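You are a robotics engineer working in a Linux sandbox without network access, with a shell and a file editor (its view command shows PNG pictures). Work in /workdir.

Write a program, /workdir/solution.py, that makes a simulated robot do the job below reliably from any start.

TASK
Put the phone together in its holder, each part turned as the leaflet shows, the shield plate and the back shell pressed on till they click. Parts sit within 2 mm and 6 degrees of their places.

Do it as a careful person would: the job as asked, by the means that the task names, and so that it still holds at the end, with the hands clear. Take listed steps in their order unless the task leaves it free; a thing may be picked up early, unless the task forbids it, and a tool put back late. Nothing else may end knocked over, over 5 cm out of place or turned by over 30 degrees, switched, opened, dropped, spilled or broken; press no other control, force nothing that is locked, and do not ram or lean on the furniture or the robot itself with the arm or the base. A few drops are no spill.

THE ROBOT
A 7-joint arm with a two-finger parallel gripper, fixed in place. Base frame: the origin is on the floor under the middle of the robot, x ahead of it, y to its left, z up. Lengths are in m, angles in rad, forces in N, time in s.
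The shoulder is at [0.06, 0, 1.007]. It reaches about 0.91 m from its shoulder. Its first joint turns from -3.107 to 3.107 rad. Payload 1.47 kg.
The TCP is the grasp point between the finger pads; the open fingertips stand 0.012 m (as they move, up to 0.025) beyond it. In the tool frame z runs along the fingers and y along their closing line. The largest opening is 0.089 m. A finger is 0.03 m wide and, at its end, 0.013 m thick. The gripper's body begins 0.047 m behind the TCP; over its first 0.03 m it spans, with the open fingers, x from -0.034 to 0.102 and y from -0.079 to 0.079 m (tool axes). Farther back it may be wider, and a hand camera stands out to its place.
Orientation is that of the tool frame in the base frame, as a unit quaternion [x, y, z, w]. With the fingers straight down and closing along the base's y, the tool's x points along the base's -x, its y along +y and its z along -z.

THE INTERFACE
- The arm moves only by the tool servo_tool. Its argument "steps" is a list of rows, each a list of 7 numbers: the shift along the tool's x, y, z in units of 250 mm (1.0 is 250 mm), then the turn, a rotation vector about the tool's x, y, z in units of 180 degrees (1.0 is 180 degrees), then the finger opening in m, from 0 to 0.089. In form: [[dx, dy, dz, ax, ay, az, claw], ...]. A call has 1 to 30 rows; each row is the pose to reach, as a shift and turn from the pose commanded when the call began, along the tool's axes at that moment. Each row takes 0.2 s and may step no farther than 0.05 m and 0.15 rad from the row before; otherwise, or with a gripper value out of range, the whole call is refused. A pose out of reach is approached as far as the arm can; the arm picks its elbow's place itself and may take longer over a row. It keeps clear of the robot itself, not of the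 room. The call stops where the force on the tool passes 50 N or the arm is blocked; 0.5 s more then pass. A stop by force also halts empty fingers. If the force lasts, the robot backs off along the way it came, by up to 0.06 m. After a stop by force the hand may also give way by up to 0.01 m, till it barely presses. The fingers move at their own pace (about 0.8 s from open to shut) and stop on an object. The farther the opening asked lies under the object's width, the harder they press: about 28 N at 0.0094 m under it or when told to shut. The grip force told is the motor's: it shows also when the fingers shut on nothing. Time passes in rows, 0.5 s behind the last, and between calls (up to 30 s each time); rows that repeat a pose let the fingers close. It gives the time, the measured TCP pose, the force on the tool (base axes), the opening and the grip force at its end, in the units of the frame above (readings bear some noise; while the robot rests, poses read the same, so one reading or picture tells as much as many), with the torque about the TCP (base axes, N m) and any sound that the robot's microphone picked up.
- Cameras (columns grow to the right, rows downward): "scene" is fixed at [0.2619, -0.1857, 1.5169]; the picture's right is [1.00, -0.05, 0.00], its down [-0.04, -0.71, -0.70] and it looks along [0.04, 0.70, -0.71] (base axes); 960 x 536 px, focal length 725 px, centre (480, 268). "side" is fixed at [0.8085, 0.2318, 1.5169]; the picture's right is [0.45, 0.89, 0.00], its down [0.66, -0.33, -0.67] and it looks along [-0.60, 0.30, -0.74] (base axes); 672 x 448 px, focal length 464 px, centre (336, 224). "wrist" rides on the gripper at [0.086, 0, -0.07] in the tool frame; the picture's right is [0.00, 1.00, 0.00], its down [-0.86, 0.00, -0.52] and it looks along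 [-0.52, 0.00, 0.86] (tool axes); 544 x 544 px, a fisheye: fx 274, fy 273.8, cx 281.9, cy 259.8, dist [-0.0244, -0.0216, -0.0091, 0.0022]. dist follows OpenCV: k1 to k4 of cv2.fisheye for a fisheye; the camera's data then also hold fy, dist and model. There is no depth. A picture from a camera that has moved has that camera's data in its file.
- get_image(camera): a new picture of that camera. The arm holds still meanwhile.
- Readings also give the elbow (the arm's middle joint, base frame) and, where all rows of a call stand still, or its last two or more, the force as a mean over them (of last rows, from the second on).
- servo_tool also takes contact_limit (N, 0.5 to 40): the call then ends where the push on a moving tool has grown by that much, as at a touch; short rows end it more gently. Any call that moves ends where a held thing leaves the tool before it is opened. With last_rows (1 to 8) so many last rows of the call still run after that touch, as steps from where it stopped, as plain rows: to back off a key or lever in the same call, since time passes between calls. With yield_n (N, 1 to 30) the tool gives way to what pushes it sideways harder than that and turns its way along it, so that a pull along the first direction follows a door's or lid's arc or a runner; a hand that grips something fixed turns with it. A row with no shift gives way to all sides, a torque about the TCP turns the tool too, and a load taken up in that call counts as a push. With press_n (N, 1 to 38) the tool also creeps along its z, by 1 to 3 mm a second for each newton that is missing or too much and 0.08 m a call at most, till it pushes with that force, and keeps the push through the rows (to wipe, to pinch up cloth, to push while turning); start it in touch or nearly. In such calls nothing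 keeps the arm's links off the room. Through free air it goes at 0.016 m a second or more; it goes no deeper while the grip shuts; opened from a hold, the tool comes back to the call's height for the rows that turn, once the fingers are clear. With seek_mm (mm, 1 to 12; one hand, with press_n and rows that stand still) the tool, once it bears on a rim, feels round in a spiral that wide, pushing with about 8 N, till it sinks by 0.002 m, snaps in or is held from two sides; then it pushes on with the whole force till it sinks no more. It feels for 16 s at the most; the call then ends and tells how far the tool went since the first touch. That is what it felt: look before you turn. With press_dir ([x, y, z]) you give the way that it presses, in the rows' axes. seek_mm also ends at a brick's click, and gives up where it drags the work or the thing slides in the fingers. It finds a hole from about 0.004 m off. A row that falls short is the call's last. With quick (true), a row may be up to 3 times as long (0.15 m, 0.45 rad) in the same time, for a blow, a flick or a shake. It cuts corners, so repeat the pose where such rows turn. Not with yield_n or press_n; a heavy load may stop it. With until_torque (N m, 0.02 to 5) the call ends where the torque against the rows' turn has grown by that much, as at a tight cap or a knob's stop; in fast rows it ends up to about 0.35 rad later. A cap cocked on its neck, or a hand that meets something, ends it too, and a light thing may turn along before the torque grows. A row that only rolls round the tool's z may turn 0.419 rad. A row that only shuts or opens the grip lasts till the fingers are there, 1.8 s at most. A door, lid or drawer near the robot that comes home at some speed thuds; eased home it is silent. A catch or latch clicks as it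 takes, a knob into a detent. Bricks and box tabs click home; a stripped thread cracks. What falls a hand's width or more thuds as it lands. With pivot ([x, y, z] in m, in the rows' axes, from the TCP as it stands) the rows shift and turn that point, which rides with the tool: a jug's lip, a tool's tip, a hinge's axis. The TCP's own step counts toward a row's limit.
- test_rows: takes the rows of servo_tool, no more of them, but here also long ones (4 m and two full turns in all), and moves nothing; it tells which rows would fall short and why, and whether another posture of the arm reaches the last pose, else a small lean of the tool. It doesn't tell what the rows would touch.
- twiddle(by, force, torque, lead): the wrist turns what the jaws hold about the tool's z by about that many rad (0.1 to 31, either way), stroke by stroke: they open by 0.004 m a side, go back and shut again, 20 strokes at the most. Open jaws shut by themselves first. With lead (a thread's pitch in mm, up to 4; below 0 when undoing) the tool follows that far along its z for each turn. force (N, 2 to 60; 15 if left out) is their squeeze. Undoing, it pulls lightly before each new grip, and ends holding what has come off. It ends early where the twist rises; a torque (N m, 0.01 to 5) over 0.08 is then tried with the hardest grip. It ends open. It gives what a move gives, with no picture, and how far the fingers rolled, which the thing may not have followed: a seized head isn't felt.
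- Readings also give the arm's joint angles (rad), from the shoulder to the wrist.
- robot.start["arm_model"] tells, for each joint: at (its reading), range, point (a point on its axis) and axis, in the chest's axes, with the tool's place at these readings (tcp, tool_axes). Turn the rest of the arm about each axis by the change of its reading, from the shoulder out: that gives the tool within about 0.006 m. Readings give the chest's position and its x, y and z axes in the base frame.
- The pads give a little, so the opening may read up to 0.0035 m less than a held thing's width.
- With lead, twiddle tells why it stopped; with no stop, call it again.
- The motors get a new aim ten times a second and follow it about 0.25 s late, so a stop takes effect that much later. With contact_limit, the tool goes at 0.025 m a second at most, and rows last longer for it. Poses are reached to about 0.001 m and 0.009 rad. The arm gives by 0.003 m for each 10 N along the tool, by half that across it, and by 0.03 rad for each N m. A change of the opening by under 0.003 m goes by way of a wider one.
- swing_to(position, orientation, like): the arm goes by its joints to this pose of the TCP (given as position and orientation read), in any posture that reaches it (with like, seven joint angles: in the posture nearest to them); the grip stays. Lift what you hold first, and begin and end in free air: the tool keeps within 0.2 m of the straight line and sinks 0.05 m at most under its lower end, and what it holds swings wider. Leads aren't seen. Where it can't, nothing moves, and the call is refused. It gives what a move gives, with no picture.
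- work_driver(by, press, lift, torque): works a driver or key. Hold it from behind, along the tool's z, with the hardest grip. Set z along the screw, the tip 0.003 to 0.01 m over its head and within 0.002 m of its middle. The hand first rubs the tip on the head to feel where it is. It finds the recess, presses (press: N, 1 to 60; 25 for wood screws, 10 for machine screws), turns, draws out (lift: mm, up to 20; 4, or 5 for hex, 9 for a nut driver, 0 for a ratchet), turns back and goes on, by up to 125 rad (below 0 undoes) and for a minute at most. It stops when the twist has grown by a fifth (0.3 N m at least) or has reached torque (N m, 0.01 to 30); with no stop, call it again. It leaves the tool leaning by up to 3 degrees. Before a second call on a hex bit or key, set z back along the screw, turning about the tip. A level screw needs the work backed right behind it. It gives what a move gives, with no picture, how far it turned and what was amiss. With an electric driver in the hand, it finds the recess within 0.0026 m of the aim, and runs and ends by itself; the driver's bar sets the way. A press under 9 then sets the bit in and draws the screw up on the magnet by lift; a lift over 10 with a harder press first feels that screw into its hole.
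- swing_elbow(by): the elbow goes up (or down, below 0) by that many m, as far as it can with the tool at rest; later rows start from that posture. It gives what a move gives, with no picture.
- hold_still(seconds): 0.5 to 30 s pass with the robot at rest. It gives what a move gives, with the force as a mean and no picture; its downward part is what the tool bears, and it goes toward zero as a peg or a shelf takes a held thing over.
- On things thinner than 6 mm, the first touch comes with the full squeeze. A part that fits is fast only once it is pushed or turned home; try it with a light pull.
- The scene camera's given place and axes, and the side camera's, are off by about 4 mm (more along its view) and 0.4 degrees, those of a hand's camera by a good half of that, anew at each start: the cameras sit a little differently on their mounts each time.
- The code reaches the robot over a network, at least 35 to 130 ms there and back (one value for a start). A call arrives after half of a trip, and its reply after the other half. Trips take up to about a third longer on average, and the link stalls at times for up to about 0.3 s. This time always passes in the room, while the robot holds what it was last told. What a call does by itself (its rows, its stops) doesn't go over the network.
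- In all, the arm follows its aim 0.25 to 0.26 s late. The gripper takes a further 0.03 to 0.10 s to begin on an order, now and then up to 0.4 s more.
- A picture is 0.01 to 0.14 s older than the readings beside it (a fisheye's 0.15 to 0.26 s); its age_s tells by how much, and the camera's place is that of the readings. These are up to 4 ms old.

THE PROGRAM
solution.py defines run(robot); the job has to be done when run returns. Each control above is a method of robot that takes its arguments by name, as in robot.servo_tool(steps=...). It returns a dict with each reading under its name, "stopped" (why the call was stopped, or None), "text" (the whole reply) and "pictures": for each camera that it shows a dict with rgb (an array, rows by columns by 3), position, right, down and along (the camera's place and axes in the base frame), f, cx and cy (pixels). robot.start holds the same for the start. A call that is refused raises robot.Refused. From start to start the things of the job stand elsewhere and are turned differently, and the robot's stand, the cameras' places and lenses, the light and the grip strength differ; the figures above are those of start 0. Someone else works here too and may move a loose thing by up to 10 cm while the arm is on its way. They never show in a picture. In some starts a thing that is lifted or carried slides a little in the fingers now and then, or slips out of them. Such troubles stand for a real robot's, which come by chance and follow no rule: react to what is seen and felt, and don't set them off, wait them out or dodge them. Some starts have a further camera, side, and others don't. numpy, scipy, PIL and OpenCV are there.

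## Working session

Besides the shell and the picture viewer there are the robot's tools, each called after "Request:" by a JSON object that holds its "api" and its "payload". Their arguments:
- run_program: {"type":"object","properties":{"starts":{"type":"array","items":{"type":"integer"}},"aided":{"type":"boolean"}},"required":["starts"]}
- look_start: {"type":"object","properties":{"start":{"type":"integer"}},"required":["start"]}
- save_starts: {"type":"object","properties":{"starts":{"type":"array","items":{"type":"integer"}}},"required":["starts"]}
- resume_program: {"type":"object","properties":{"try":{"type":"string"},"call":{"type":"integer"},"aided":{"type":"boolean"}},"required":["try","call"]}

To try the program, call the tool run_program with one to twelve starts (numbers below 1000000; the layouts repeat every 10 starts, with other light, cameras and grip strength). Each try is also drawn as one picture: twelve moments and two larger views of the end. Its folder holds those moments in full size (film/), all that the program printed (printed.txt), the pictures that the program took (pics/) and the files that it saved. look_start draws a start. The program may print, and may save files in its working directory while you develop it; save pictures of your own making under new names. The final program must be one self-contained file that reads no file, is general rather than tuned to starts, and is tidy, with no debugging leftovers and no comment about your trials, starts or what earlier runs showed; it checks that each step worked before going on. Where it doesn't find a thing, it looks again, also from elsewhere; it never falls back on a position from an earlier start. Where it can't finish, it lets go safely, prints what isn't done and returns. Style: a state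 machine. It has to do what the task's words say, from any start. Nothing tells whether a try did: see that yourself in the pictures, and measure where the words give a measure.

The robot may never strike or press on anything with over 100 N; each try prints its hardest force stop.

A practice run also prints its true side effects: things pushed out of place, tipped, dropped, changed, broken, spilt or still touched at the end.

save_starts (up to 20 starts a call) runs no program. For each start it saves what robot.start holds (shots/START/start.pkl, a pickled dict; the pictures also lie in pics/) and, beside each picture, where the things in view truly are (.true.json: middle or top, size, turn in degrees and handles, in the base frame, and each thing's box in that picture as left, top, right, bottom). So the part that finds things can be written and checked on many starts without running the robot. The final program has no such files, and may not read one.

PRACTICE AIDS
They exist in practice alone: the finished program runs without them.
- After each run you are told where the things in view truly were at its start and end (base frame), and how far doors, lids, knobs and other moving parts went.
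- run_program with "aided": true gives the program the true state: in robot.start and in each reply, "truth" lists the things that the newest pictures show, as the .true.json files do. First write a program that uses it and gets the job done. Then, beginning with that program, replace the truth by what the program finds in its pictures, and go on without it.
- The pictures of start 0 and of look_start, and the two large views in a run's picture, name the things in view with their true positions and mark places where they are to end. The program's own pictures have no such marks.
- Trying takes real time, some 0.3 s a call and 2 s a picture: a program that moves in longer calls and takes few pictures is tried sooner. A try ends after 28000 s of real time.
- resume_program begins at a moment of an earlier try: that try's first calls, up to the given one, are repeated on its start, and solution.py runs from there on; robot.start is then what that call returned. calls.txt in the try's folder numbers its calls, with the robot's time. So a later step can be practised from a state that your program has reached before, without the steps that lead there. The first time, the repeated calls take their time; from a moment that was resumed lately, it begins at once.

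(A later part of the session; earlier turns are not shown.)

```bash
cd /workdir/dev; cat s4_arm.py s5_plan.py
```

```text
# ---------------------------------------------------------------------------- the arm

def pointing_down(position, facing, tilt=0.0, roll=0.0):
    """Tool pose with the camera's side toward `facing`; a tilt above 0 raises the camera, a roll one finger."""
    return pose(position) @ turn("z", facing) @ turn("x", 180 + roll) @ turn("y", tilt)


def facing_of(tool):
    return np.degrees(np.arctan2(tool[1, 1], tool[0, 1])) + 90


def tilt_of(tool):
    return np.degrees(np.arctan2(tool[2, 0], -tool[2, 2]))


def roll_of(tool):
    return -np.degrees(np.arcsin(np.clip(tool[2, 1], -1, 1)))


def bearing(position):
    """Direction of a point as the shoulder sees it."""
    return np.degrees(np.arctan2(position[1], position[0] - SHOULDER[0]))


def in_reach(tool):
    """Whether the arm takes this pose with both its elbow and its wrist still bent."""
    x, y, _ = apply(inverse(tool), SHOULDER)
    wrist = apply(tool, WRIST_ASIDE * unit([x, y, 0]) - WRIST_BEHIND * UP) - SHOULDER
    stretch = np.linalg.norm(wrist)
    if not 150 < stretch < UPPER_ARM + FOREARM - 17:
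        return False
    dip = np.arccos((stretch ** 2 + FOREARM ** 2 - UPPER_ARM ** 2) / (2 * stretch * FOREARM)) - np.arcsin(wrist[2] / stretch)
    tool_dip = np.arctan2(-tool[2, 2], tool[:3, 2] @ unit(wrist * [1, 1, 0]))
    return np.degrees(tool_dip - dip) > FOREARM_KINK + 4


def swivel(tool):
    """How far the wrist is turned from facing straight away from the robot."""
    return wrap(facing_of(tool) - bearing(tool[:3, 3]))


def viewpoint(target, facing, ahead, height, tilt=0.0):
    """Tool pose that puts the camera above a target and ahead of it, looking back at it."""
    camera = apply(pose(target) @ turn("z", facing), [ahead, 0, height])
    return pointing_down(camera, facing, tilt) @ pose(-HAND_CAMERA[:3, 3])


class Hand:
    """The arm and its gripper. `aim` is the pose last commanded and `claw` the opening."""

    def __init__(self, robot):
        self.robot = robot
        self.reading = robot.start
        self.aim = self.pose
        self.claw = WIDE_OPEN
        self.mount, self.gain = np.eye(4), 1.0
        self.sounds = []

    @property
    def pose(self):
        return pose(1000 * np.asarray(self.reading["position"]),
                    Rotation.from_quat(self.reading["orientation"]).as_rotvec())

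    @property
    def opening(self):
        return 1000 * self.reading["grip_width"]

    @property
    def force(self):
        return np.asarray(self.reading["contact_force"], float)

    @property
    def tip_height(self):
        return self.pose[2, 3] - tip_reach(self.opening)

    def _listen(self, reply):
        """Notes each catch that takes as True, and each one that lets go as False."""
        self.sounds += [sound != "pop" for sound in re.findall("snap|click|pop", str(reply.get("heard")))]

    def send(self, path, **options):
        """Runs through the poses; returns whether it got to the end."""
        for first in range(0, len(path), 20):
            rows = path[first:first + 20]
            steps = [twist(inverse(self.aim) @ row) / np.repeat([250, np.pi], 3) for row in rows]
            self.reading = self.robot.servo_tool(
                steps=[[*map(float, step), self.claw / 1000] for step in steps], **options)
            self._listen(self.reading)
            if self.reading["stopped"] or "out of reach" in self.reading["text"]:
                self.aim = self.pose
                return False
            self.aim = rows[-1]
        return True

    def path(self, *goals, step=30.0):
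        """Poses along straight lines; the wrist turns the way that keeps it within its range."""
        def state(tool):
            return np.array([*tool[:3, 3], swivel(tool), tilt_of(tool), roll_of(tool)])

        rows, start = [], state(self.aim)
        for goal in map(state, goals):
            change = goal - start
            swing = change[3] + wrap(bearing(goal) - bearing(start))
            count = int(max(np.linalg.norm(change[:3]) / step, np.linalg.norm([swing, *change[4:]]) / 6.0)) + 1
            for *position, turned, tilt, roll in np.linspace(start, goal, count + 1)[1:]:
                rows.append(pointing_down(position, turned + bearing(position), tilt, roll))
            start = goal
        return rows

    def move(self, *goals, step=30.0, rest=0, **options):
        rows = self.path(*goals, step=step)
        return self.send(rows + rows[-1:] * rest, **options)

    def travel(self, goal, height, **options):
        """Goes up, across with the TCP at least at that height, and down to the goal."""
        over = [shift(z=max(height - tool[2, 3], 0)) @ tool for tool in (self.aim, goal)]
        if over[0][2, 3] > self.aim[2, 3] + 1 and not self.move(over[0], step=12):
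            return False
        awkward = not all(map(in_reach, self.path(over[1])))
        upright = [pointing_down(tool[:3, 3], facing_of(tool)) for tool in over if awkward]
        return self.move(*upright, over[1], over[1], goal, **options)

    def approach(self, goal, limit, **options):
        """Moves unless it meets something. It goes on after a stop that leaves no push behind."""
        return (self.move(goal, contact_limit=limit, **options)
                or np.linalg.norm(self.force) < 2 and self.move(goal, contact_limit=limit, **options))

    def settle(self, goal, across=0.2, up=0.3, tries=30):
        """The joints move in small jumps: aims anew till the reading is close to the goal."""
        for k in range(tries):
            error = twist(inverse(self.pose) @ goal)
            slack = 1 + max(0, k - 12) / 12
            if (np.abs(error) < slack * np.array([across, across, up, 0.008, 0.008, across / 60])).all():
                return True
            push = self.force @ self.pose[:3, :3]
            error = np.clip(error, *np.outer([-1, 1], np.repeat([4, 0.05], 3)))
            error[:3] = np.where((np.abs(push) > 2.5) & (push * error[:3] < 0), 0.3 * np.sign(push), error[:3])
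            wobble = 0.002 * np.array([np.sin(2.4 * k), np.cos(1.7 * k), 0])
            if not self.send([self.aim @ pose(0.7 * error[:3], 0.5 * error[3:] + wobble)]):
                return False
        return False

    def push(self, direction, force, reach):
        """Creeps along a direction till it pushes with that force; returns whether it came to that."""
        for _ in range(int(reach)):
            lacking = force + self.force @ direction
            stride = 2.0 if 6 < lacking < force - 3 else 1.0
            if not self.send([pose(stride * direction) @ self.aim]) or -self.force @ direction >= force:
                return True
        return False

    def rub(self, force, *offsets):
        """Slides through level offsets from here, or stands still, while it presses down with that force."""
        done = self.move(*[pose(offset) @ self.aim for offset in offsets or [(0, 0, 0)]], step=0.7, rest=5, press_n=force)
        self.aim = shift(z=self.pose[2, 3] - SPRING * self.force[2] - self.aim[2, 3]) @ self.aim
        return done

    def grip(self, claw, rest=1):
        self.claw = float(np.clip(claw, 0, WIDE_OPEN))
        return self.send([self.aim] * rest)

    def holds(self, width):
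        return self.reading["grasp_force"] > 3 and abs(self.opening - width) < 3

    def look(self):
        reply = self.robot.get_image(camera="wrist")
        self._listen(reply)
        return View(reply["pictures"]["wrist"], self.mount, self.opening, self.gain)


# ---------------------------------------------------------------------------- planning grips

FINGER_HALF, FINGER_THICK = 15.0, 13.0
FULL_DEPTH, CORNER_DEPTH, LEAST_DEPTH = 7.5, 1.7, 1.4
LOWEST_TILT, HIGHEST_TILT = -30.0, 70.0
SIM_AHEAD = 22.0
# How far the fingertips reach below the small, thick parts, which would tumble if they fell far.
STOUT = {MOTOR: 2.0, CAMERA: 3.0}
PALM = np.array(np.meshgrid(np.linspace(-36, 104, 11), np.linspace(-81, 81, 11), [-43])).reshape(3, -1).T
WRIST = np.array([apply(turn("z", angle), [48, 0, z]) for angle in range(90, 271, 20) for z in (-62, -85, -110, -140)])


@dataclasses.dataclass
class Grip:
    """A way to take a part and where to put it. `held` is the part's pose in the tool's axes."""
    tool: np.ndarray
    held: np.ndarray
    width: float
    opening: float
    depth: float
    cost: float
    firm: bool = False
    target: np.ndarray = None


@functools.cache
def hand_points(shut, opened):
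    """Points on the hand, in the tool's axes, as the fingers go from one opening to the other."""
    across = np.linspace(shut / 2, opened / 2 + FINGER_THICK, 9)
    x, y, z = np.meshgrid(np.linspace(-FINGER_HALF, FINGER_HALF, 13), [*across, *-across], [0, -5, -12, -24])
    outside = (z == 0) | (np.abs(x) == FINGER_HALF) | (np.abs(y) == across[-1])
    return np.vstack([np.column_stack([x[outside], y[outside], z[outside] + tip_reach(shut)]), PALM, WRIST])


def clearance(ground, points, margin=1.0):
    return (points[..., 2] - ground.at(points, margin)).min(-1)


def roomy(bench, tool):
    """Whether the wrist can take this pose, with the hand over the mat or just beyond it."""
    slant = abs(tilt_of(tool)) + abs(roll_of(tool))
    spread = np.abs(apply(inverse(bench.mat) @ tool, PALM)[:, :2]).max(0)
    return (abs(swivel(tool)) <= (MOST_SWIVEL if slant < 36 else 100) and tilt_of(tool) > LOWEST_TILT - 1
            and in_reach(tool) and (spread < np.divide(MAT_SIZE, 2) + (90, 40)).all())


def squared(bench, name, placed):
    """The ways to name a part's axes: a round part has several, with its y level."""
    if name != MOTOR:
        return [placed]
    if is_level(placed):
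        return [turned_to(placed, heading(bench.frame) + spin) for spin in (0, 30, 60)]
    return [placed @ turn("z", np.degrees(np.arctan2(placed[2, 1], placed[2, 0])))]


def grip_cost(tool, width, depth, gap):
    return (6 * max(0, 2.4 - depth) + 0.6 * max(0, FULL_DEPTH + 0.8 - depth) + 2 / gap + 0.02 * width
            + 0.015 * abs(tilt_of(tool)) + (swivel(tool) / 170) ** 4)


def corner_grips(bench, name, placed):
    """Ways to pinch a part that lies flat with the fingers' corners, which hold a thin edge best."""
    shape = SHAPES[name]
    middle = apply(placed, shape.middle)
    ground = Relief(bench, middle, 150, name)
    under = np.array([*middle[:2], ground.at(middle)])
    outline = draw_flat(shape, pose(-shape.middle), 70, 0.25)[0] > 0
    tilts = (-20, 20) if lean(placed) < 1 else (LOWEST_TILT,) if is_level(placed) else ()
    for quarter, tilt, gap in itertools.product((1, 3) if name == SIM else range(4), tilts, (3.5, 1.5)):
        width = 0.25 * outline.take(len(outline) // 2, 1 - quarter % 2).sum()
        tool = (pointing_down(under, heading(placed) + 90 * quarter, tilt)
                @ shift(FINGER_HALF * np.sign(tilt), 0, -tip_reach(width)))
        if (width < WIDE_OPEN - 10 and roomy(bench, tool)
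                and clearance(ground, apply(tool, hand_points(width, width + 2 * gap))) > -0.3):
            yield Grip(tool, inverse(tool) @ placed, width, width + 2 * gap, CORNER_DEPTH,
                       grip_cost(tool, width, CORNER_DEPTH, gap) + 1)


def grips(bench, name, placed, quarters=range(4), offsets=None):
    """All the ways to close the fingers on two sides of a part, each as deep as there is room."""
    shape = SHAPES[name]
    middle = apply(placed, shape.middle)
    ground = Relief(bench, middle, 150, name)
    stand = min(bench.stands.values(), key=lambda top: np.linalg.norm(top[:3, 3] - middle))[:3, 3]
    on_stand = is_level(placed) and abs(bottom(name, placed) - stand[2]) < 1
    underhang = STOUT.get(name, FULL_DEPTH)
    for (rank, part), quarter in itertools.product(enumerate(squared(bench, name, placed)), quarters):
        square = part @ turn("z", 90 * quarter) @ turn("x", 180)
        width, length = shape.size[1 - quarter % 2], shape.size[quarter % 2]
        reach = FINGER_HALF + length / 2 - 3
        aheads = np.arange(-(reach // 2), reach // 2 + 1) * 2.0 if offsets is None else np.array(offsets)
        aheads = aheads[np.abs(aheads) < 30]
        for tilt in [0] if lean(placed) < 1 else np.arange(LOWEST_TILT, 41, 5 if lean(placed) < 120 else 15):
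            tool = pointing_down(middle, facing_of(square), tilt, roll_of(square))
            if width > WIDE_OPEN - 10 or abs(roll_of(square)) > 30 or not roomy(bench, tool):
                continue
            edges = apply(inverse(tool) @ part, skin(shape)[0] + shape.middle)
            sides = [edges[sign * edges[:, 1] > width / 2 - (0.3 if name == MOTOR else 4)] for sign in (-1, 1)]
            for aside, gap in itertools.product({0.0, on_stand * (stand - middle) @ tool[:3, 1]}, (3.5, 1.5)):
                opening = width + 2 * (abs(aside) + gap)
                if opening > WIDE_OPEN:
                    continue
                advances = np.arange(-6, shape.size[2] / 2 + underhang + 0.1, 0.5) - tip_reach(width)
                shifts = np.stack(np.broadcast_arrays(-aheads[:, None], aside, advances), -1)
                points = apply(tool, hand_points(width, round(opening, 1)))
                room = clearance(ground, points + (shifts @ tool[:3, :3].T)[:, :, None])
                for ahead, ways, rooms in zip(aheads, shifts, room):
                    last = np.argmax(np.append(rooms, -1) < 0) - 1
                    way = ways[last] + min(rooms[last], 0.5) * UP
                    pinched = [side[(np.abs(side[:, 0] + ahead) < FINGER_HALF)
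                                    & (side[:, 2] - way[2] < tip_reach(width))] for side in sides]
                    if last < 0 or min(map(len, pinched)) < 3:
                        continue
                    depth = tip_reach(width) + way[2] - max(side[:, 2].min() for side in pinched)
                    cover = min(np.ptp(side[:, 0]) for side in pinched)
                    cost = (grip_cost(tool, width, depth, gap) + 0.4 * max(0, 8 - cover) + 0.06 * abs(ahead)
                            + 0.3 * max(0, abs(ahead) - 10) + 0.15 * abs(aside) + 0.4 * (rank > 0))
                    if depth >= LEAST_DEPTH:
                        held = inverse(tool @ pose(way * [1, 0, 1])) @ part
                        firm = depth > min(FULL_DEPTH, shape.size[2] + underhang) - 1
                        yield Grip(tool @ pose(way), held, width, opening, depth, cost, firm)


def release_tool(name, grip, target):
    """The tool pose that has the held part's middle at a target's, with the part as square as the wrist allows."""
    square, middle = target @ inverse(grip.held), SHAPES[name].middle
    tool = pointing_down([0, 0, 0], facing_of(square), np.clip(tilt_of(square), LOWEST_TILT, HIGHEST_TILT))
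    return pose(apply(target, middle) - apply(tool @ grip.held, middle)) @ tool


def release_pose(ground, name, grip, target, gap=0.5):
    """That pose, raised or lowered till the hand or the part is just clear of the ground."""
    tool = release_tool(name, grip, target)
    part = apply(tool @ grip.held, skin(SHAPES[name])[0] + SHAPES[name].middle)
    room = min(clearance(ground, apply(tool, hand_points(grip.width, grip.width + 6))), clearance(ground, part, 0))
    return shift(z=gap - room) @ tool


def best_grip(bench, name, ways, targets, most_lean, most_drop):
    """The cheapest of these grips that also brings the part down on one of the targets, which differ only in turn."""
    floor = bottom(name, targets[0])
    ground = Relief(bench, targets[0][:3, 3], 180, name)
    best, least = None, np.inf
    for way in itertools.takewhile(lambda way: way.cost < least, sorted(ways, key=lambda way: way.cost)):
        tool = release_tool(name, way, targets[0])
        askew = lean(inverse(targets[0]) @ tool @ way.held)
        underhang = bottom(name, tool @ way.held) - apply(tool, hand_points(way.width, way.width))[:, 2].min()
        if askew > most_lean or bench.level + underhang - floor > most_drop:
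            continue
        for target in targets:
            tool = release_pose(ground, name, way, target)
            drop = bottom(name, tool @ way.held) - floor
            cost = (way.cost + 0.4 * min(drop, most_drop - 5) + 0.1 * askew + 0.01 * abs(tilt_of(tool))
                    + (swivel(tool) / 170) ** 4)
            if cost < least and drop <= most_drop and roomy(bench, tool):
                best, least = dataclasses.replace(way, target=target), cost
    return best


def seat_grips(bench, name, placed):
    """Grips that suit the seat; the sim carrier is held by its head, nose first."""
    return grips(bench, name, placed, [1], [SIM_AHEAD]) if name == SIM else grips(bench, name, placed)


def free_stands(bench, name):
    """Poses on free stands, the part's own first, in which the fingers can reach well down its sides."""
    own = bench.stands[name]
    for stand in sorted(bench.stands.values(), key=lambda top: np.linalg.norm(top - own)):
        for placed in (stand, stand @ turn("z", 90)):
            outline = apply(placed, skin(SHAPES[name])[0] + SHAPES[name].middle) * [1, 1, 0] + stand[2, 3] * UP
            if (clearance(Relief(bench, stand[:3, 3], 80, name), outline, 3) > -0.3
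                    and any(way.firm for way in seat_grips(bench, name, placed))):
                yield placed


def free_spots(bench, name, near):
    """Level places on a tray or the mat, as far as need be from any edge or thing; the closer ones first."""
    ground = Relief(bench, near, 220, name, 2.0)
    points = ground.points
    even = (ground.at(points, 2) - ground.at(points, -2) < 0.2) & (ground.heights < bench.level + 3)
    even &= (np.abs(apply(inverse(bench.mat), points)[..., :2]) < np.divide(MAT_SIZE, 2) - 30).all(-1)
    room = 2.0 * cv2.distanceTransform(np.pad(even, 1).astype(np.uint8), cv2.DIST_L2, 5)[1:-1, 1:-1]
    worth = np.minimum(room, SHAPES[name].size.max() / 2 + 22) - 0.06 * np.linalg.norm(points - near, axis=-1)
    for _ in range(6):
        spot = points.reshape(-1, 3)[np.argmax(worth)]
        worth[np.linalg.norm(points - spot, axis=-1) < 45] = -np.inf
        yield pose(spot) @ turn("z", heading(bench.frame))


def plan_grip(bench, name, failed=()):
    """The next move with a part: to its seat if it can be held well, else to a stand, else toward lying on its back."""
    def untried(ways):
        return [way for way in ways if all(np.abs(way.tool - tool)[:3, :3].max() > 0.15 for tool in failed)]

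    def all_round(spot):
        return [spot @ turn("z", angle) for angle in range(0, 360, 15)]

    def choices():
        placed, seat = bench.parts[name], [bench.seat(name)]
        near = name != SIM and bench.in_frame(placed)
        direct = untried(seat_grips(bench, name, placed)) if lean(placed) < (30 if near else 1) else []
        yield [way for way in direct if near or way.firm], seat, 3, 20
        ways = untried([*grips(bench, name, placed), *corner_grips(bench, name, placed)])
        for stand in free_stands(bench, name) if ways and lean(placed) < 60 else []:
            yield ways, [stand], 3, 6
        yield direct, seat, 3, 20
        spots = list(free_spots(bench, name, placed[:3, 3]))
        if name in STOUT:
            for spot in spots:
                yield ways, all_round(spot), 100, 7
            if lean(placed) > 120 and bottom(name, placed) < bench.level + STAND_HEIGHT - 1:
                for stand in free_stands(bench, name):
                    yield ways, [half_turned(name, stand, axis) for axis in "xy"], 3, 6
        for spot in spots:
            yield ways, all_round(spot), 88, 30

    return next(filter(None, (best_grip(bench, name, *choice) for choice in choices())), None)


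def drag_ways(bench, name):
    """Short level ways to drag a part along, first those that end farthest from anything in its way."""
    shape, placed = SHAPES[name], bench.parts[name]
    middle = apply(placed, shape.middle)
    ground = Relief(bench, middle, 120, name, 2.0)
    walls = ground.points[ground.heights > apply(placed, shape.corners)[:, 2].min() + 2]

    def worth(way):
        room = np.linalg.norm((walls - middle - way)[:, :2], axis=1).min(initial=shape.size.max() / 2 + 22)
        return room - 0.05 * np.linalg.norm(middle + way - bench.seat(name)[:3, 3])

    ways = [apply(turn("z", angle), [length, 0, 0]) for angle in range(0, 360, 30) for length in (8, 16)]
    return sorted(ways, key=worth, reverse=True)[:10]


def touch_pose(bench, name, way, along=0.0):
    """Where the shut fingers rest on the part alone and can take it along that way; None if nowhere."""
    shape = SHAPES[name]
    middle = apply(bench.parts[name], shape.middle + [along, 0, 0])
    ground = Relief(bench, middle, 150, name)
    points = apply(bench.parts[name], skin(shape)[0] + shape.middle)
    grid = np.array([(x, y, 0.0) for x in range(-26, 27, 2) for y in range(-26, 27, 2)])
    best, most = None, -0.8
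    for quarter in range(4):
        tool = pointing_down(middle, heading(bench.frame) + 90 * quarter)
        local = apply(inverse(tool), points)[None] - grid[:, None]
        under = (np.abs(local[..., :2]) < (FINGER_HALF - 2, FINGER_THICK - 2)).all(-1)
        shifts = grid @ tool[:3, :3].T
        shifts[:, 2] = np.where(under, points[:, 2], 0).max(1) + tip_reach(0) - middle[2]
        hand = apply(tool, hand_points(0, 0))[None] + shifts[:, None]
        room = np.min([clearance(ground, hand + share * way * [1, 1, 0], 2) for share in np.linspace(0, 1, 5)], 0)
        worth = np.minimum(room, 1.5) - 0.02 * np.linalg.norm(grid, axis=1) - 0.1 * (swivel(tool) / 170) ** 2
        if worth.max() > most and roomy(bench, tool):
            best, most = pose(shifts[np.argmax(worth)]) @ tool, worth.max()
    return best
```

```bash
cd /workdir/dev; cat s6_main.py
```

```text
# ---------------------------------------------------------------------------- the job

OVERVIEWS = [(70, 40, 330, 15), (160, 70, 300, 15), (-20, 40, 330, 15), (-110, 40, 330, 15)]
FRAME_VIEWS = [(150, 90, 90, -20), (150, 10, 120, 0), (75, 50, 120, 0), (70, 0, 150, 30), (-15, 10, 120, 0),
               (-15, 70, 120, 0), (-90, 50, 120, 0)]
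TRAY_VIEWS = {(150, 200): [(side, 50, 150) for side in (-135, -45, 45, 135)],
              (150, 250): [(side, 60, 170) for side in (100, 10, -80)]}
MOST_VISITS = {"find_bench": 3, "calibrate": 3, "search": 16, "inspect": 50, "shove": 8, "push_home": 3}
RELEASE_GAP, SQUARED = 1.6, 0.0003
LIGHT_PRESS, FIRM_PRESS, HARD_PRESS = 2.5, 6.0, 10.0
PRESS_SPOTS = (0, 0, -35, 35, 0, -35, 35, 0)
# Shifts along and across the frame. It ends off the middle, so that a part that hasn't dropped in
# is seen to be out of place.
WIGGLE = [(0, 1), (0, -1), (0, 0), (1, 0), (-1, 0), (0, 0), (0.7, 0.7)]


class Assembly:
    """The state machine: each state is a method that does one step and returns the next state."""

    def __init__(self, robot):
        self.hand = Hand(robot)
        self.left = list(ORDER)
        self.visits = collections.Counter()
        self.wide_views = [View(robot.start["pictures"]["scene"]),
                           View(robot.start["pictures"]["wrist"], opening=self.hand.opening)]
        self.cruise = self.hand.pose[2, 3]
        self.mat = self.plates = self.bench = self.grip = self.expected = None
        self.failed, self.nudges = [], 0
        self.heard, self.clicked = 0, False

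    @property
    def name(self):
        return self.left[0] if self.left else None

    @property
    def shape(self):
        return SHAPES[self.name]

    def run(self):
        state = self.find_bench
        while state is not None:
            key = state.__name__, self.name
            self.visits[key] += 1
            if self.visits[key] > MOST_VISITS.get(key[0], 16):
                state = self.finish
            try:
                state = state()
            except self.hand.robot.Refused as refusal:
                print(f"The robot refused a move: {refusal}")
                state = self.report if state == self.finish else self.finish

    # ------------------------------------------------------------------------ looking

    def look_at(self, target, side, ahead, height, tilt=0.0):
        """A picture from one side of a target; `side` is the wrist's swivel."""
        self.hand.claw = WIDE_OPEN
        self.hand.travel(viewpoint(target, bearing(target) + side, ahead, height, tilt), self.cruise, rest=STILL)
        return self.hand.look()

    def look_round(self, target, count, ahead=55, height=110, face=UP):
        """Pictures of a face from sides that lie well apart; they are other sides each time."""
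        height = max(height, self.bench.frame[2, 3] + 103 - target[2])
        tools = {side: viewpoint(target, bearing(target) + side, ahead, height) for side in range(-150, 151, 10)}
        sides = [side for side, tool in tools.items() if roomy(self.bench, tool)] or [0]
        sides = [side for side in sides if unit((tools[side] @ HAND_CAMERA)[:3, 3] - target) @ face > 0.15] or sides
        wanted = swivel(self.hand.aim) + 40 * (self.visits["search", self.name] % 3)
        chosen = [min(sides, key=lambda side: abs(side - wanted))]
        while len(chosen) < count:
            chosen.append(max(sides, key=lambda side: min(130, *(abs(wrap(side - other)) for other in chosen))
                              - 0.1 * abs(side - chosen[-1])))
        return [self.look_at(target, side, ahead, height) for side in sorted(chosen, reverse=chosen[0] > chosen[-1])]

    def record(self, name, placed, expected):
        """Notes where a part lies. The camera block looks the same both ways, so it is named as expected."""
        if name == CAMERA and placed[:3, 0] @ expected[:3, 0] < 0:
            placed = half_turned(name, placed)
        level = None if self.bench.in_frame(placed) else lies_flat(self.bench, name, placed)
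        self.bench.parts[name] = placed if level is None else level

    # ------------------------------------------------------------------------ finding the work

    def find_bench(self):
        """Finds the mat in the wide views, and the holder and the trays on it."""
        self.mat = find_mat(self.wide_views)
        if self.mat is None:
            for side in (120, 40, -40, -120):
                here = self.hand.aim[:3, 3]
                self.hand.move(pointing_down(here, bearing(here) + side, 30), rest=STILL)
                self.wide_views.append(self.hand.look())
            return self.find_bench
        centre = self.mat[:3, 3]
        for where in OVERVIEWS[:2 * self.visits["find_bench", self.name]]:
            self.wide_views.append(self.look_at(centre, *where))
            self.cruise = centre[2] + 80
        self.plates = find_plates(self.wide_views[2:], self.mat)
        if len(self.plates) < 1 + len(TRAYS):
            return self.find_bench
        samples = [from_above(view, self.plates[size][:3, 3], 50, 2) for view in self.wide_views[2:] for size in TRAYS]
        self.hand.gain = TRAY_GREY / np.median(np.vstack([rgb[clear] for rgb, clear in samples]), 0)
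        return self.calibrate

    def calibrate(self):
        """Measures the phone's frame, and with it how the hand camera sits on its mount."""
        rough = self.plates[HOLDER_SIZE] @ shift(z=FRAME_HEIGHT)
        more = 12 * (self.visits["calibrate", self.name] - 1)
        views = [self.look_at(rough[:3, 3], side - more, ahead, height + more, tilt)
                 for side, ahead, height, tilt in FRAME_VIEWS]
        both = [refine(FRAME, guess, views[1::2], (8, 4, 2), (guess, [10, 10, 5, 1e-4, 1e-4, 0.1]))
                for guess in (rough, rough @ turn("z", 180))]
        frame = min(both, key=lambda found: misfit(found[1]))[0]
        frame, mount, matches = calibrate(FRAME, frame, views)
        if misfit(matches) > FRAME_MISFIT_LIMIT:
            return self.calibrate
        self.hand.mount = mount
        self.bench = Bench(self.mat, pose(frame[:3, 3]) @ turn("z", heading(frame)))
        self.cruise = frame[2, 3] + 48
        return self.survey

    def survey(self):
        """Measures the trays and looks for every part on them."""
        for size, wheres in TRAY_VIEWS.items():
            centre = self.plates[size][:3, 3]
            views = [self.look_at(centre, *where) for where in wheres]
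            self.bench.add_tray(size, self.plates[size], views)
            for name in 2 * list(TRAYS[size]):
                placed = None if name in self.bench.parts else locate(self.bench, name, views, centre, 130)
                if placed is not None:
                    self.record(name, placed, self.bench.stands[name])
        return self.next_part

    def next_part(self):
        if not self.left:
            return self.finish
        self.failed, self.nudges = [], 0
        self.heard, self.clicked = len(self.hand.sounds), False
        self.expected = self.bench.parts.get(self.name, self.bench.stands[self.name])
        return self.inspect

    def inspect(self):
        """Measures the part where it is expected, and decides what it needs."""
        bench, name = self.bench, self.name
        centre = apply(self.expected, self.shape.middle)
        views = self.look_round(centre, 2 if lean(self.expected) < 5 else 3, face=self.expected[:3, 2])
        placed, left = fit(bench, name, self.expected, views)
        if left > MISFIT_LIMIT[name] + allowance(placed) or not rests(bench, name, placed):
            placed = locate(bench, name, views, centre, 45, lenient=False)
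        if placed is None:
            bench.parts.pop(name, None)
            return self.search
        self.record(name, placed, self.expected)
        self.expected = bench.parts[name]
        if seated(bench, name) and (self.clicked or name not in CLIPPED):
            return self.part_done
        sideways, turned, _ = seat_error(bench, name)
        most_turn, most_nudges = {SHIELD: (15, len(PRESS_SPOTS)), SHELL: (1.5, 3), SIM: (0, 0)}.get(name, (15, 3))
        near = sideways < 8 and abs(turned) < most_turn and lean(placed) < 45
        return self.nudge if near and self.nudges < most_nudges else self.pick

    def search(self):
        """Looks for a part that isn't where it should be: round about first, then all over the mat."""
        bench = self.bench
        places = [self.expected, bench.stands[self.name], bench.frame,
                  *[bench.mat @ shift(x, y) for x, y in ((-220, -60), (-220, 60), (0, -80), (220, -60), (220, 60))]]
        centre = np.array([*places[(self.visits["search", self.name] - 1) % len(places)][:2, 3], bench.level])
        placed = locate(bench, self.name, self.look_round(centre, 4, 50, 160), centre, 125)
        if placed is None:
            return self.search
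        self.record(self.name, placed, self.expected)
        self.expected = bench.parts[self.name]
        return self.inspect

    # ------------------------------------------------------------------------ moving a part

    def pick(self):
        """Takes the part, after a last look from above the grip."""
        bench, hand, name = self.bench, self.hand, self.name
        grip = plan_grip(bench, name, self.failed)
        if grip is None:
            return self.shove
        hand.claw, self.nudges = WIDE_OPEN, 0
        if not hand.travel(shift(z=30) @ grip.tool, self.cruise, rest=STILL):
            self.failed.append(grip.tool)
            return self.inspect
        planned = bench.parts[name]
        spread = [4, 4, 0.05, 0.002, 0.002, 0.2] if is_level(planned) else [0.5, 0.5, 0.5, 0.02, 0.02, 0.02]
        placed, left = fit(bench, name, planned, [hand.look()], spread)
        moved = np.linalg.norm((placed - planned)[:3, 3])
        if moved > 1.5 or left > MISFIT_LIMIT[name] + 0.4:
            return self.inspect

        hand.claw = grip.opening
        down = (hand.approach(grip.tool @ shift(z=-18), 8, step=8, rest=1)
                and hand.approach(grip.tool @ shift(z=-2.5), 6, step=3)
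                and hand.move(grip.tool, step=1, rest=1))
        if down:
            hand.settle(grip.tool, 0.6, 0.3, 8)
            if grip.depth < 4:
                hand.push(-UP, 2.0, 3)
            hand.grip(grip.width - (8 if grip.firm else 5), 4)
        if not down or not hand.holds(grip.width):
            self.failed.append(grip.tool)
            return self.back_off
        self.grip = grip
        off = twist(inverse(hand.pose) @ grip.tool)
        grip.held = pose(off[:3] * [1, 0, 1], off[3:] * [0, 1, 0]) @ grip.held
        if not bench.in_frame(grip.target):
            return self.set_down
        self.measure_held(hand.look(), [2, 2, 0.1, 0.01, 0.01, 0.1 if name == SIM else SQUARED])
        return self.insert if name == SIM else self.lay_in

    def measure_held(self, view, spread):
        placed, left = fit(self.bench, self.name, self.hand.pose @ self.grip.held, [view], spread, coarse=True)
        self.grip.held = inverse(self.hand.pose) @ placed
        return left

    def carry(self, goal):
        """Takes the held part to a pose, just clear of all on the way; returns whether it is still held."""
        hand, grip = self.hand, self.grip
        way = np.linspace(hand.aim[:3, 3], goal[:3, 3], 40)
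        reach = round(max(self.shape.size.max() / 2, grip.width / 2 + FINGER_THICK) + 25)
        ground = Relief(self.bench, way.mean(0), np.linalg.norm(way[0] - way[-1]) / 2 + reach, self.name, 2.0)
        lowest = np.vstack([hand_points(grip.width, grip.width), apply(grip.held, self.shape.corners)])
        hang = -min((lowest @ tool[2, :3]).min() for tool in (*hand.path(goal), turn("x", 180)))
        self.bench.parts.pop(self.name, None)
        arrived = hand.travel(goal, ground.at(way, reach).max() + hang + 5, rest=STILL)
        self.expected = hand.pose @ grip.held
        return arrived and hand.holds(grip.width)

    def let_go(self):
        """Opens the fingers a little and draws them back."""
        hand = self.hand
        hand.grip(max(hand.opening, self.grip.width) + 5, 2)
        hand.move(hand.aim @ shift(z=-14), step=5)
        self.grip = None

    def back_off(self):
        """After a grip that failed: frees the fingers and looks again."""
        hand = self.hand
        hand.grip(max(hand.claw, hand.opening + 6), 2)
        hand.move(hand.aim @ shift(z=-20), step=5)
        self.grip = None
        return self.inspect

    def lost(self):
        """The part has left the fingers: it should lie under them."""
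        print(f"The {self.name} slipped out of the fingers.")
        if not self.grip.firm:
            self.failed.append(self.grip.tool)
        self.grip = None
        middle = apply(self.expected, self.shape.middle)
        below = Relief(self.bench, middle, 3, self.name).heights.max()
        self.expected = pose([*middle[:2], below]) @ turn("z", heading(self.expected))
        self.hand.move(shift(z=15) @ self.hand.aim, step=8)
        return self.inspect

    def set_down(self):
        """Puts the part on a stand, or on a free spot, to take it anew."""
        hand, grip = self.hand, self.grip
        goal = release_pose(Relief(self.bench, grip.target[:3, 3], 180, self.name), self.name, grip, grip.target)
        if not self.carry(shift(z=7) @ goal):
            return self.lost
        if hand.approach(goal, 3, step=1.5):
            hand.settle(goal, 0.6, 0.6, 6)
        released = hand.pose @ grip.held
        self.let_go()
        self.expected, self.failed = released if lean(released) > 85 else grip.target, []
        return self.inspect

    def lay_in(self):
        """Brings the part over its seat, measures both once more, and lets it go."""
        bench, hand, grip, name = self.bench, self.hand, self.grip, self.name
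        ground = Relief(bench, grip.target[:3, 3], 150, name)
        if not self.carry(shift(z=3) @ release_pose(ground, name, grip, grip.target, RELEASE_GAP)):
            return self.lost
        view = hand.look()
        self.measure_held(view, [0.15, 0.15, 4, 0.03, 0.03, SQUARED])
        frame, _ = refine(FRAME, bench.frame, [view], (1.0,), (bench.frame, [0.2, 0.2, 0.1, 0.001, 0.001, 0.002]),
                          [(self.shape, hand.pose @ grip.held), *bench.things()[2:]])
        goal = release_pose(ground, name, grip, frame @ shift(*SEATS[name]), RELEASE_GAP)
        hand.move(goal, step=1)
        hand.settle(goal, 0.25, 0.8)
        self.let_go()
        self.expected, self.failed = grip.target, []
        return self.inspect

    def touch(self, tool):
        """Sets the shut fingers down lightly at a pose."""
        hand = self.hand
        hand.claw = 0.0
        return (hand.travel(shift(z=12) @ tool, self.cruise) and hand.move(shift(z=2.5) @ tool, step=3, rest=1)
                and hand.rub(LIGHT_PRESS))

    def lift_off(self):
        self.hand.move(shift(z=4) @ self.hand.aim, step=1)
        self.hand.move(shift(z=12) @ self.hand.aim, step=4)

    def nudge(self):
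        """Slides a part that rides on an edge of its seat till it drops in, and presses it on if it has catches."""
        bench, hand, name = self.bench, self.hand, self.name
        way = (apply(bench.seat(name), self.shape.middle) - apply(bench.parts[name], self.shape.middle)) * [1, 1, 0]
        tool = touch_pose(bench, name, way, PRESS_SPOTS[self.nudges] if name == SHIELD else 0)
        self.nudges += 1
        if tool is None:
            return self.pick
        heard = len(hand.sounds)
        wiggle = (-1) ** self.nudges * np.array(WIGGLE) @ bench.frame[:3, :2].T
        if self.touch(tool):
            if name in CLIPPED:
                hand.rub(LIGHT_PRESS, way)
                hand.rub(FIRM_PRESS, *2.0 * wiggle)
                hand.rub(HARD_PRESS)
            else:
                hand.rub(LIGHT_PRESS, way + 1.2 * unit(way), *(way + 1.3 * wiggle))
        self.lift_off()
        self.clicked = any(hand.sounds[self.heard:]) and all(hand.sounds[heard:][-1:])
        self.expected = bench.seat(name) @ shift(z=0.5)
        return self.inspect

    def shove(self):
        """Drags a part that can't be taken where it lies a little toward open ground."""
        bench, name = self.bench, self.name
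        self.failed, self.nudges = [], 0
        for way in drag_ways(bench, name):
            tool = touch_pose(bench, name, way)
            if tool is not None:
                if self.touch(tool):
                    self.hand.rub(LIGHT_PRESS, way)
                self.lift_off()
                self.expected = pose(way) @ bench.parts[name]
                break
        return self.inspect

    # ------------------------------------------------------------------------ the sim carrier

    def nose(self):
        """The middle of the held carrier's front edge, in the frame's axes."""
        return apply(inverse(self.bench.frame) @ self.hand.pose @ self.grip.held, SIM_NOSE)

    def nose_at(self, y, z):
        """The tool pose that holds the carrier level, with its nose at this place before the slot."""
        return self.bench.frame @ pose(np.array([SEATS[SIM][0], y, z]) - SIM_NOSE) @ inverse(self.grip.held)

    def insert(self):
        """Slides the carrier half way into its slot, and feels that the slot bears it."""
        hand, axes = self.hand, self.bench.frame[:3, :3]
        slot = SEATS[SIM][2] + SIM_NOSE[2]
        if not self.carry(self.nose_at(SLOT_WALL - 8, slot + 14)):
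            return self.lost
        hand.move(self.nose_at(SLOT_WALL - 4, slot), step=4, rest=STILL)
        self.measure_held(hand.look(), [0.15, 0.15, 4, 0.05, 0.02, 0.05])
        for height in slot + np.array([0, 0.9, -0.6, 0.3, 1.8, -1.2]):
            hand.move(self.nose_at(SLOT_WALL - 2.5, height), step=2)
            hand.settle(self.nose_at(SLOT_WALL - 1.2, height), 0.35, 0.3, 25)
            before = hand.aim
            hand.send([pose(3.5 * axes[:, 1]) @ before])
            if self.nose()[1] > SLOT_WALL + 1.5 and hand.force @ axes[:, 1] > -2 and self.slide_in(height):
                self.let_go()
                return self.push_home
            hand.move(before, step=3)
            if not hand.holds(self.grip.width):
                self.expected = hand.pose @ self.grip.held
                return self.lost
        self.grip.target = self.bench.stands[SIM]
        return self.set_down

    def slide_in(self, height):
        hand, axes = self.hand, self.bench.frame[:3, :3]
        for _ in range(12):
            error = np.array([SEATS[SIM][0], SIM_LET_GO, height]) - self.nose()
            if error[1] < 0.5 or hand.force @ axes[:, 1] < -5:
                break
            hand.send([pose(axes @ [error[0] / 2, min(error[1], 2), error[2] / 2]) @ hand.aim])
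        if self.nose()[1] < SIM_LET_GO - 3:
            return False
        level, lifts = hand.aim, []
        for drop in (0, 1.2, 2.4):
            hand.send([shift(z=-drop) @ level] * 5)
            lifts.append(hand.force[2])
            if lifts[-1] - lifts[0] > 1.3:
                break
        hand.send([level] * 2)
        return lifts[-1] - lifts[0] > 1.3

    def push_home(self):
        """Pushes the carrier's head with the shut fingers till it stops at the frame."""
        hand, frame = self.hand, self.bench.frame

        def front_at(y):
            return pointing_down(apply(frame, [SEATS[SIM][0], y - FINGER_HALF, tip_reach(0) - 1.5]), heading(frame) + 90)

        hand.move(shift(z=15) @ front_at(SIM_LET_GO - 33), step=4)
        hand.grip(0, 2)
        hand.move(front_at(SIM_LET_GO - 33), step=4)
        hand.settle(front_at(SIM_LET_GO - 30), 0.6, 0.5, 6)
        hand.push(frame[:3, 1], 5 * self.visits["push_home", SIM], 30)
        front = apply(inverse(frame) @ hand.pose, [FINGER_HALF, 0, tip_reach(0)])[1]
        hand.move(front_at(front - 10), shift(z=25) @ front_at(front - 10), step=5)
        if abs(front - (SEATS[SIM][1] + SHAPES[SIM].low[1])) < 0.9:
            return self.part_done
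        self.expected = frame @ shift(SEATS[SIM][0], front - SHAPES[SIM].low[1], SEATS[SIM][2])
        return self.push_home if front < SLOT_WALL - 2 else self.search

    # ------------------------------------------------------------------------ ending

    def part_done(self):
        print(f"The {self.name} is in its place.")
        self.left.pop(0)
        return self.next_part

    def finish(self):
        """Puts down what is held and takes the hand clear."""
        hand = self.hand
        if self.grip is not None:
            self.grip.target = next(free_spots(self.bench, self.name, hand.aim[:3, 3]))
            self.set_down()
        hand.travel(shift(z=max(0, self.cruise + 120 - hand.aim[2, 3])) @ hand.aim, self.cruise)
        return self.report

    def report(self):
        print("Not done: " + ", ".join(self.left) + "." if self.left else "The phone is put together.")


def run(robot):
    Assembly(robot).run()
```

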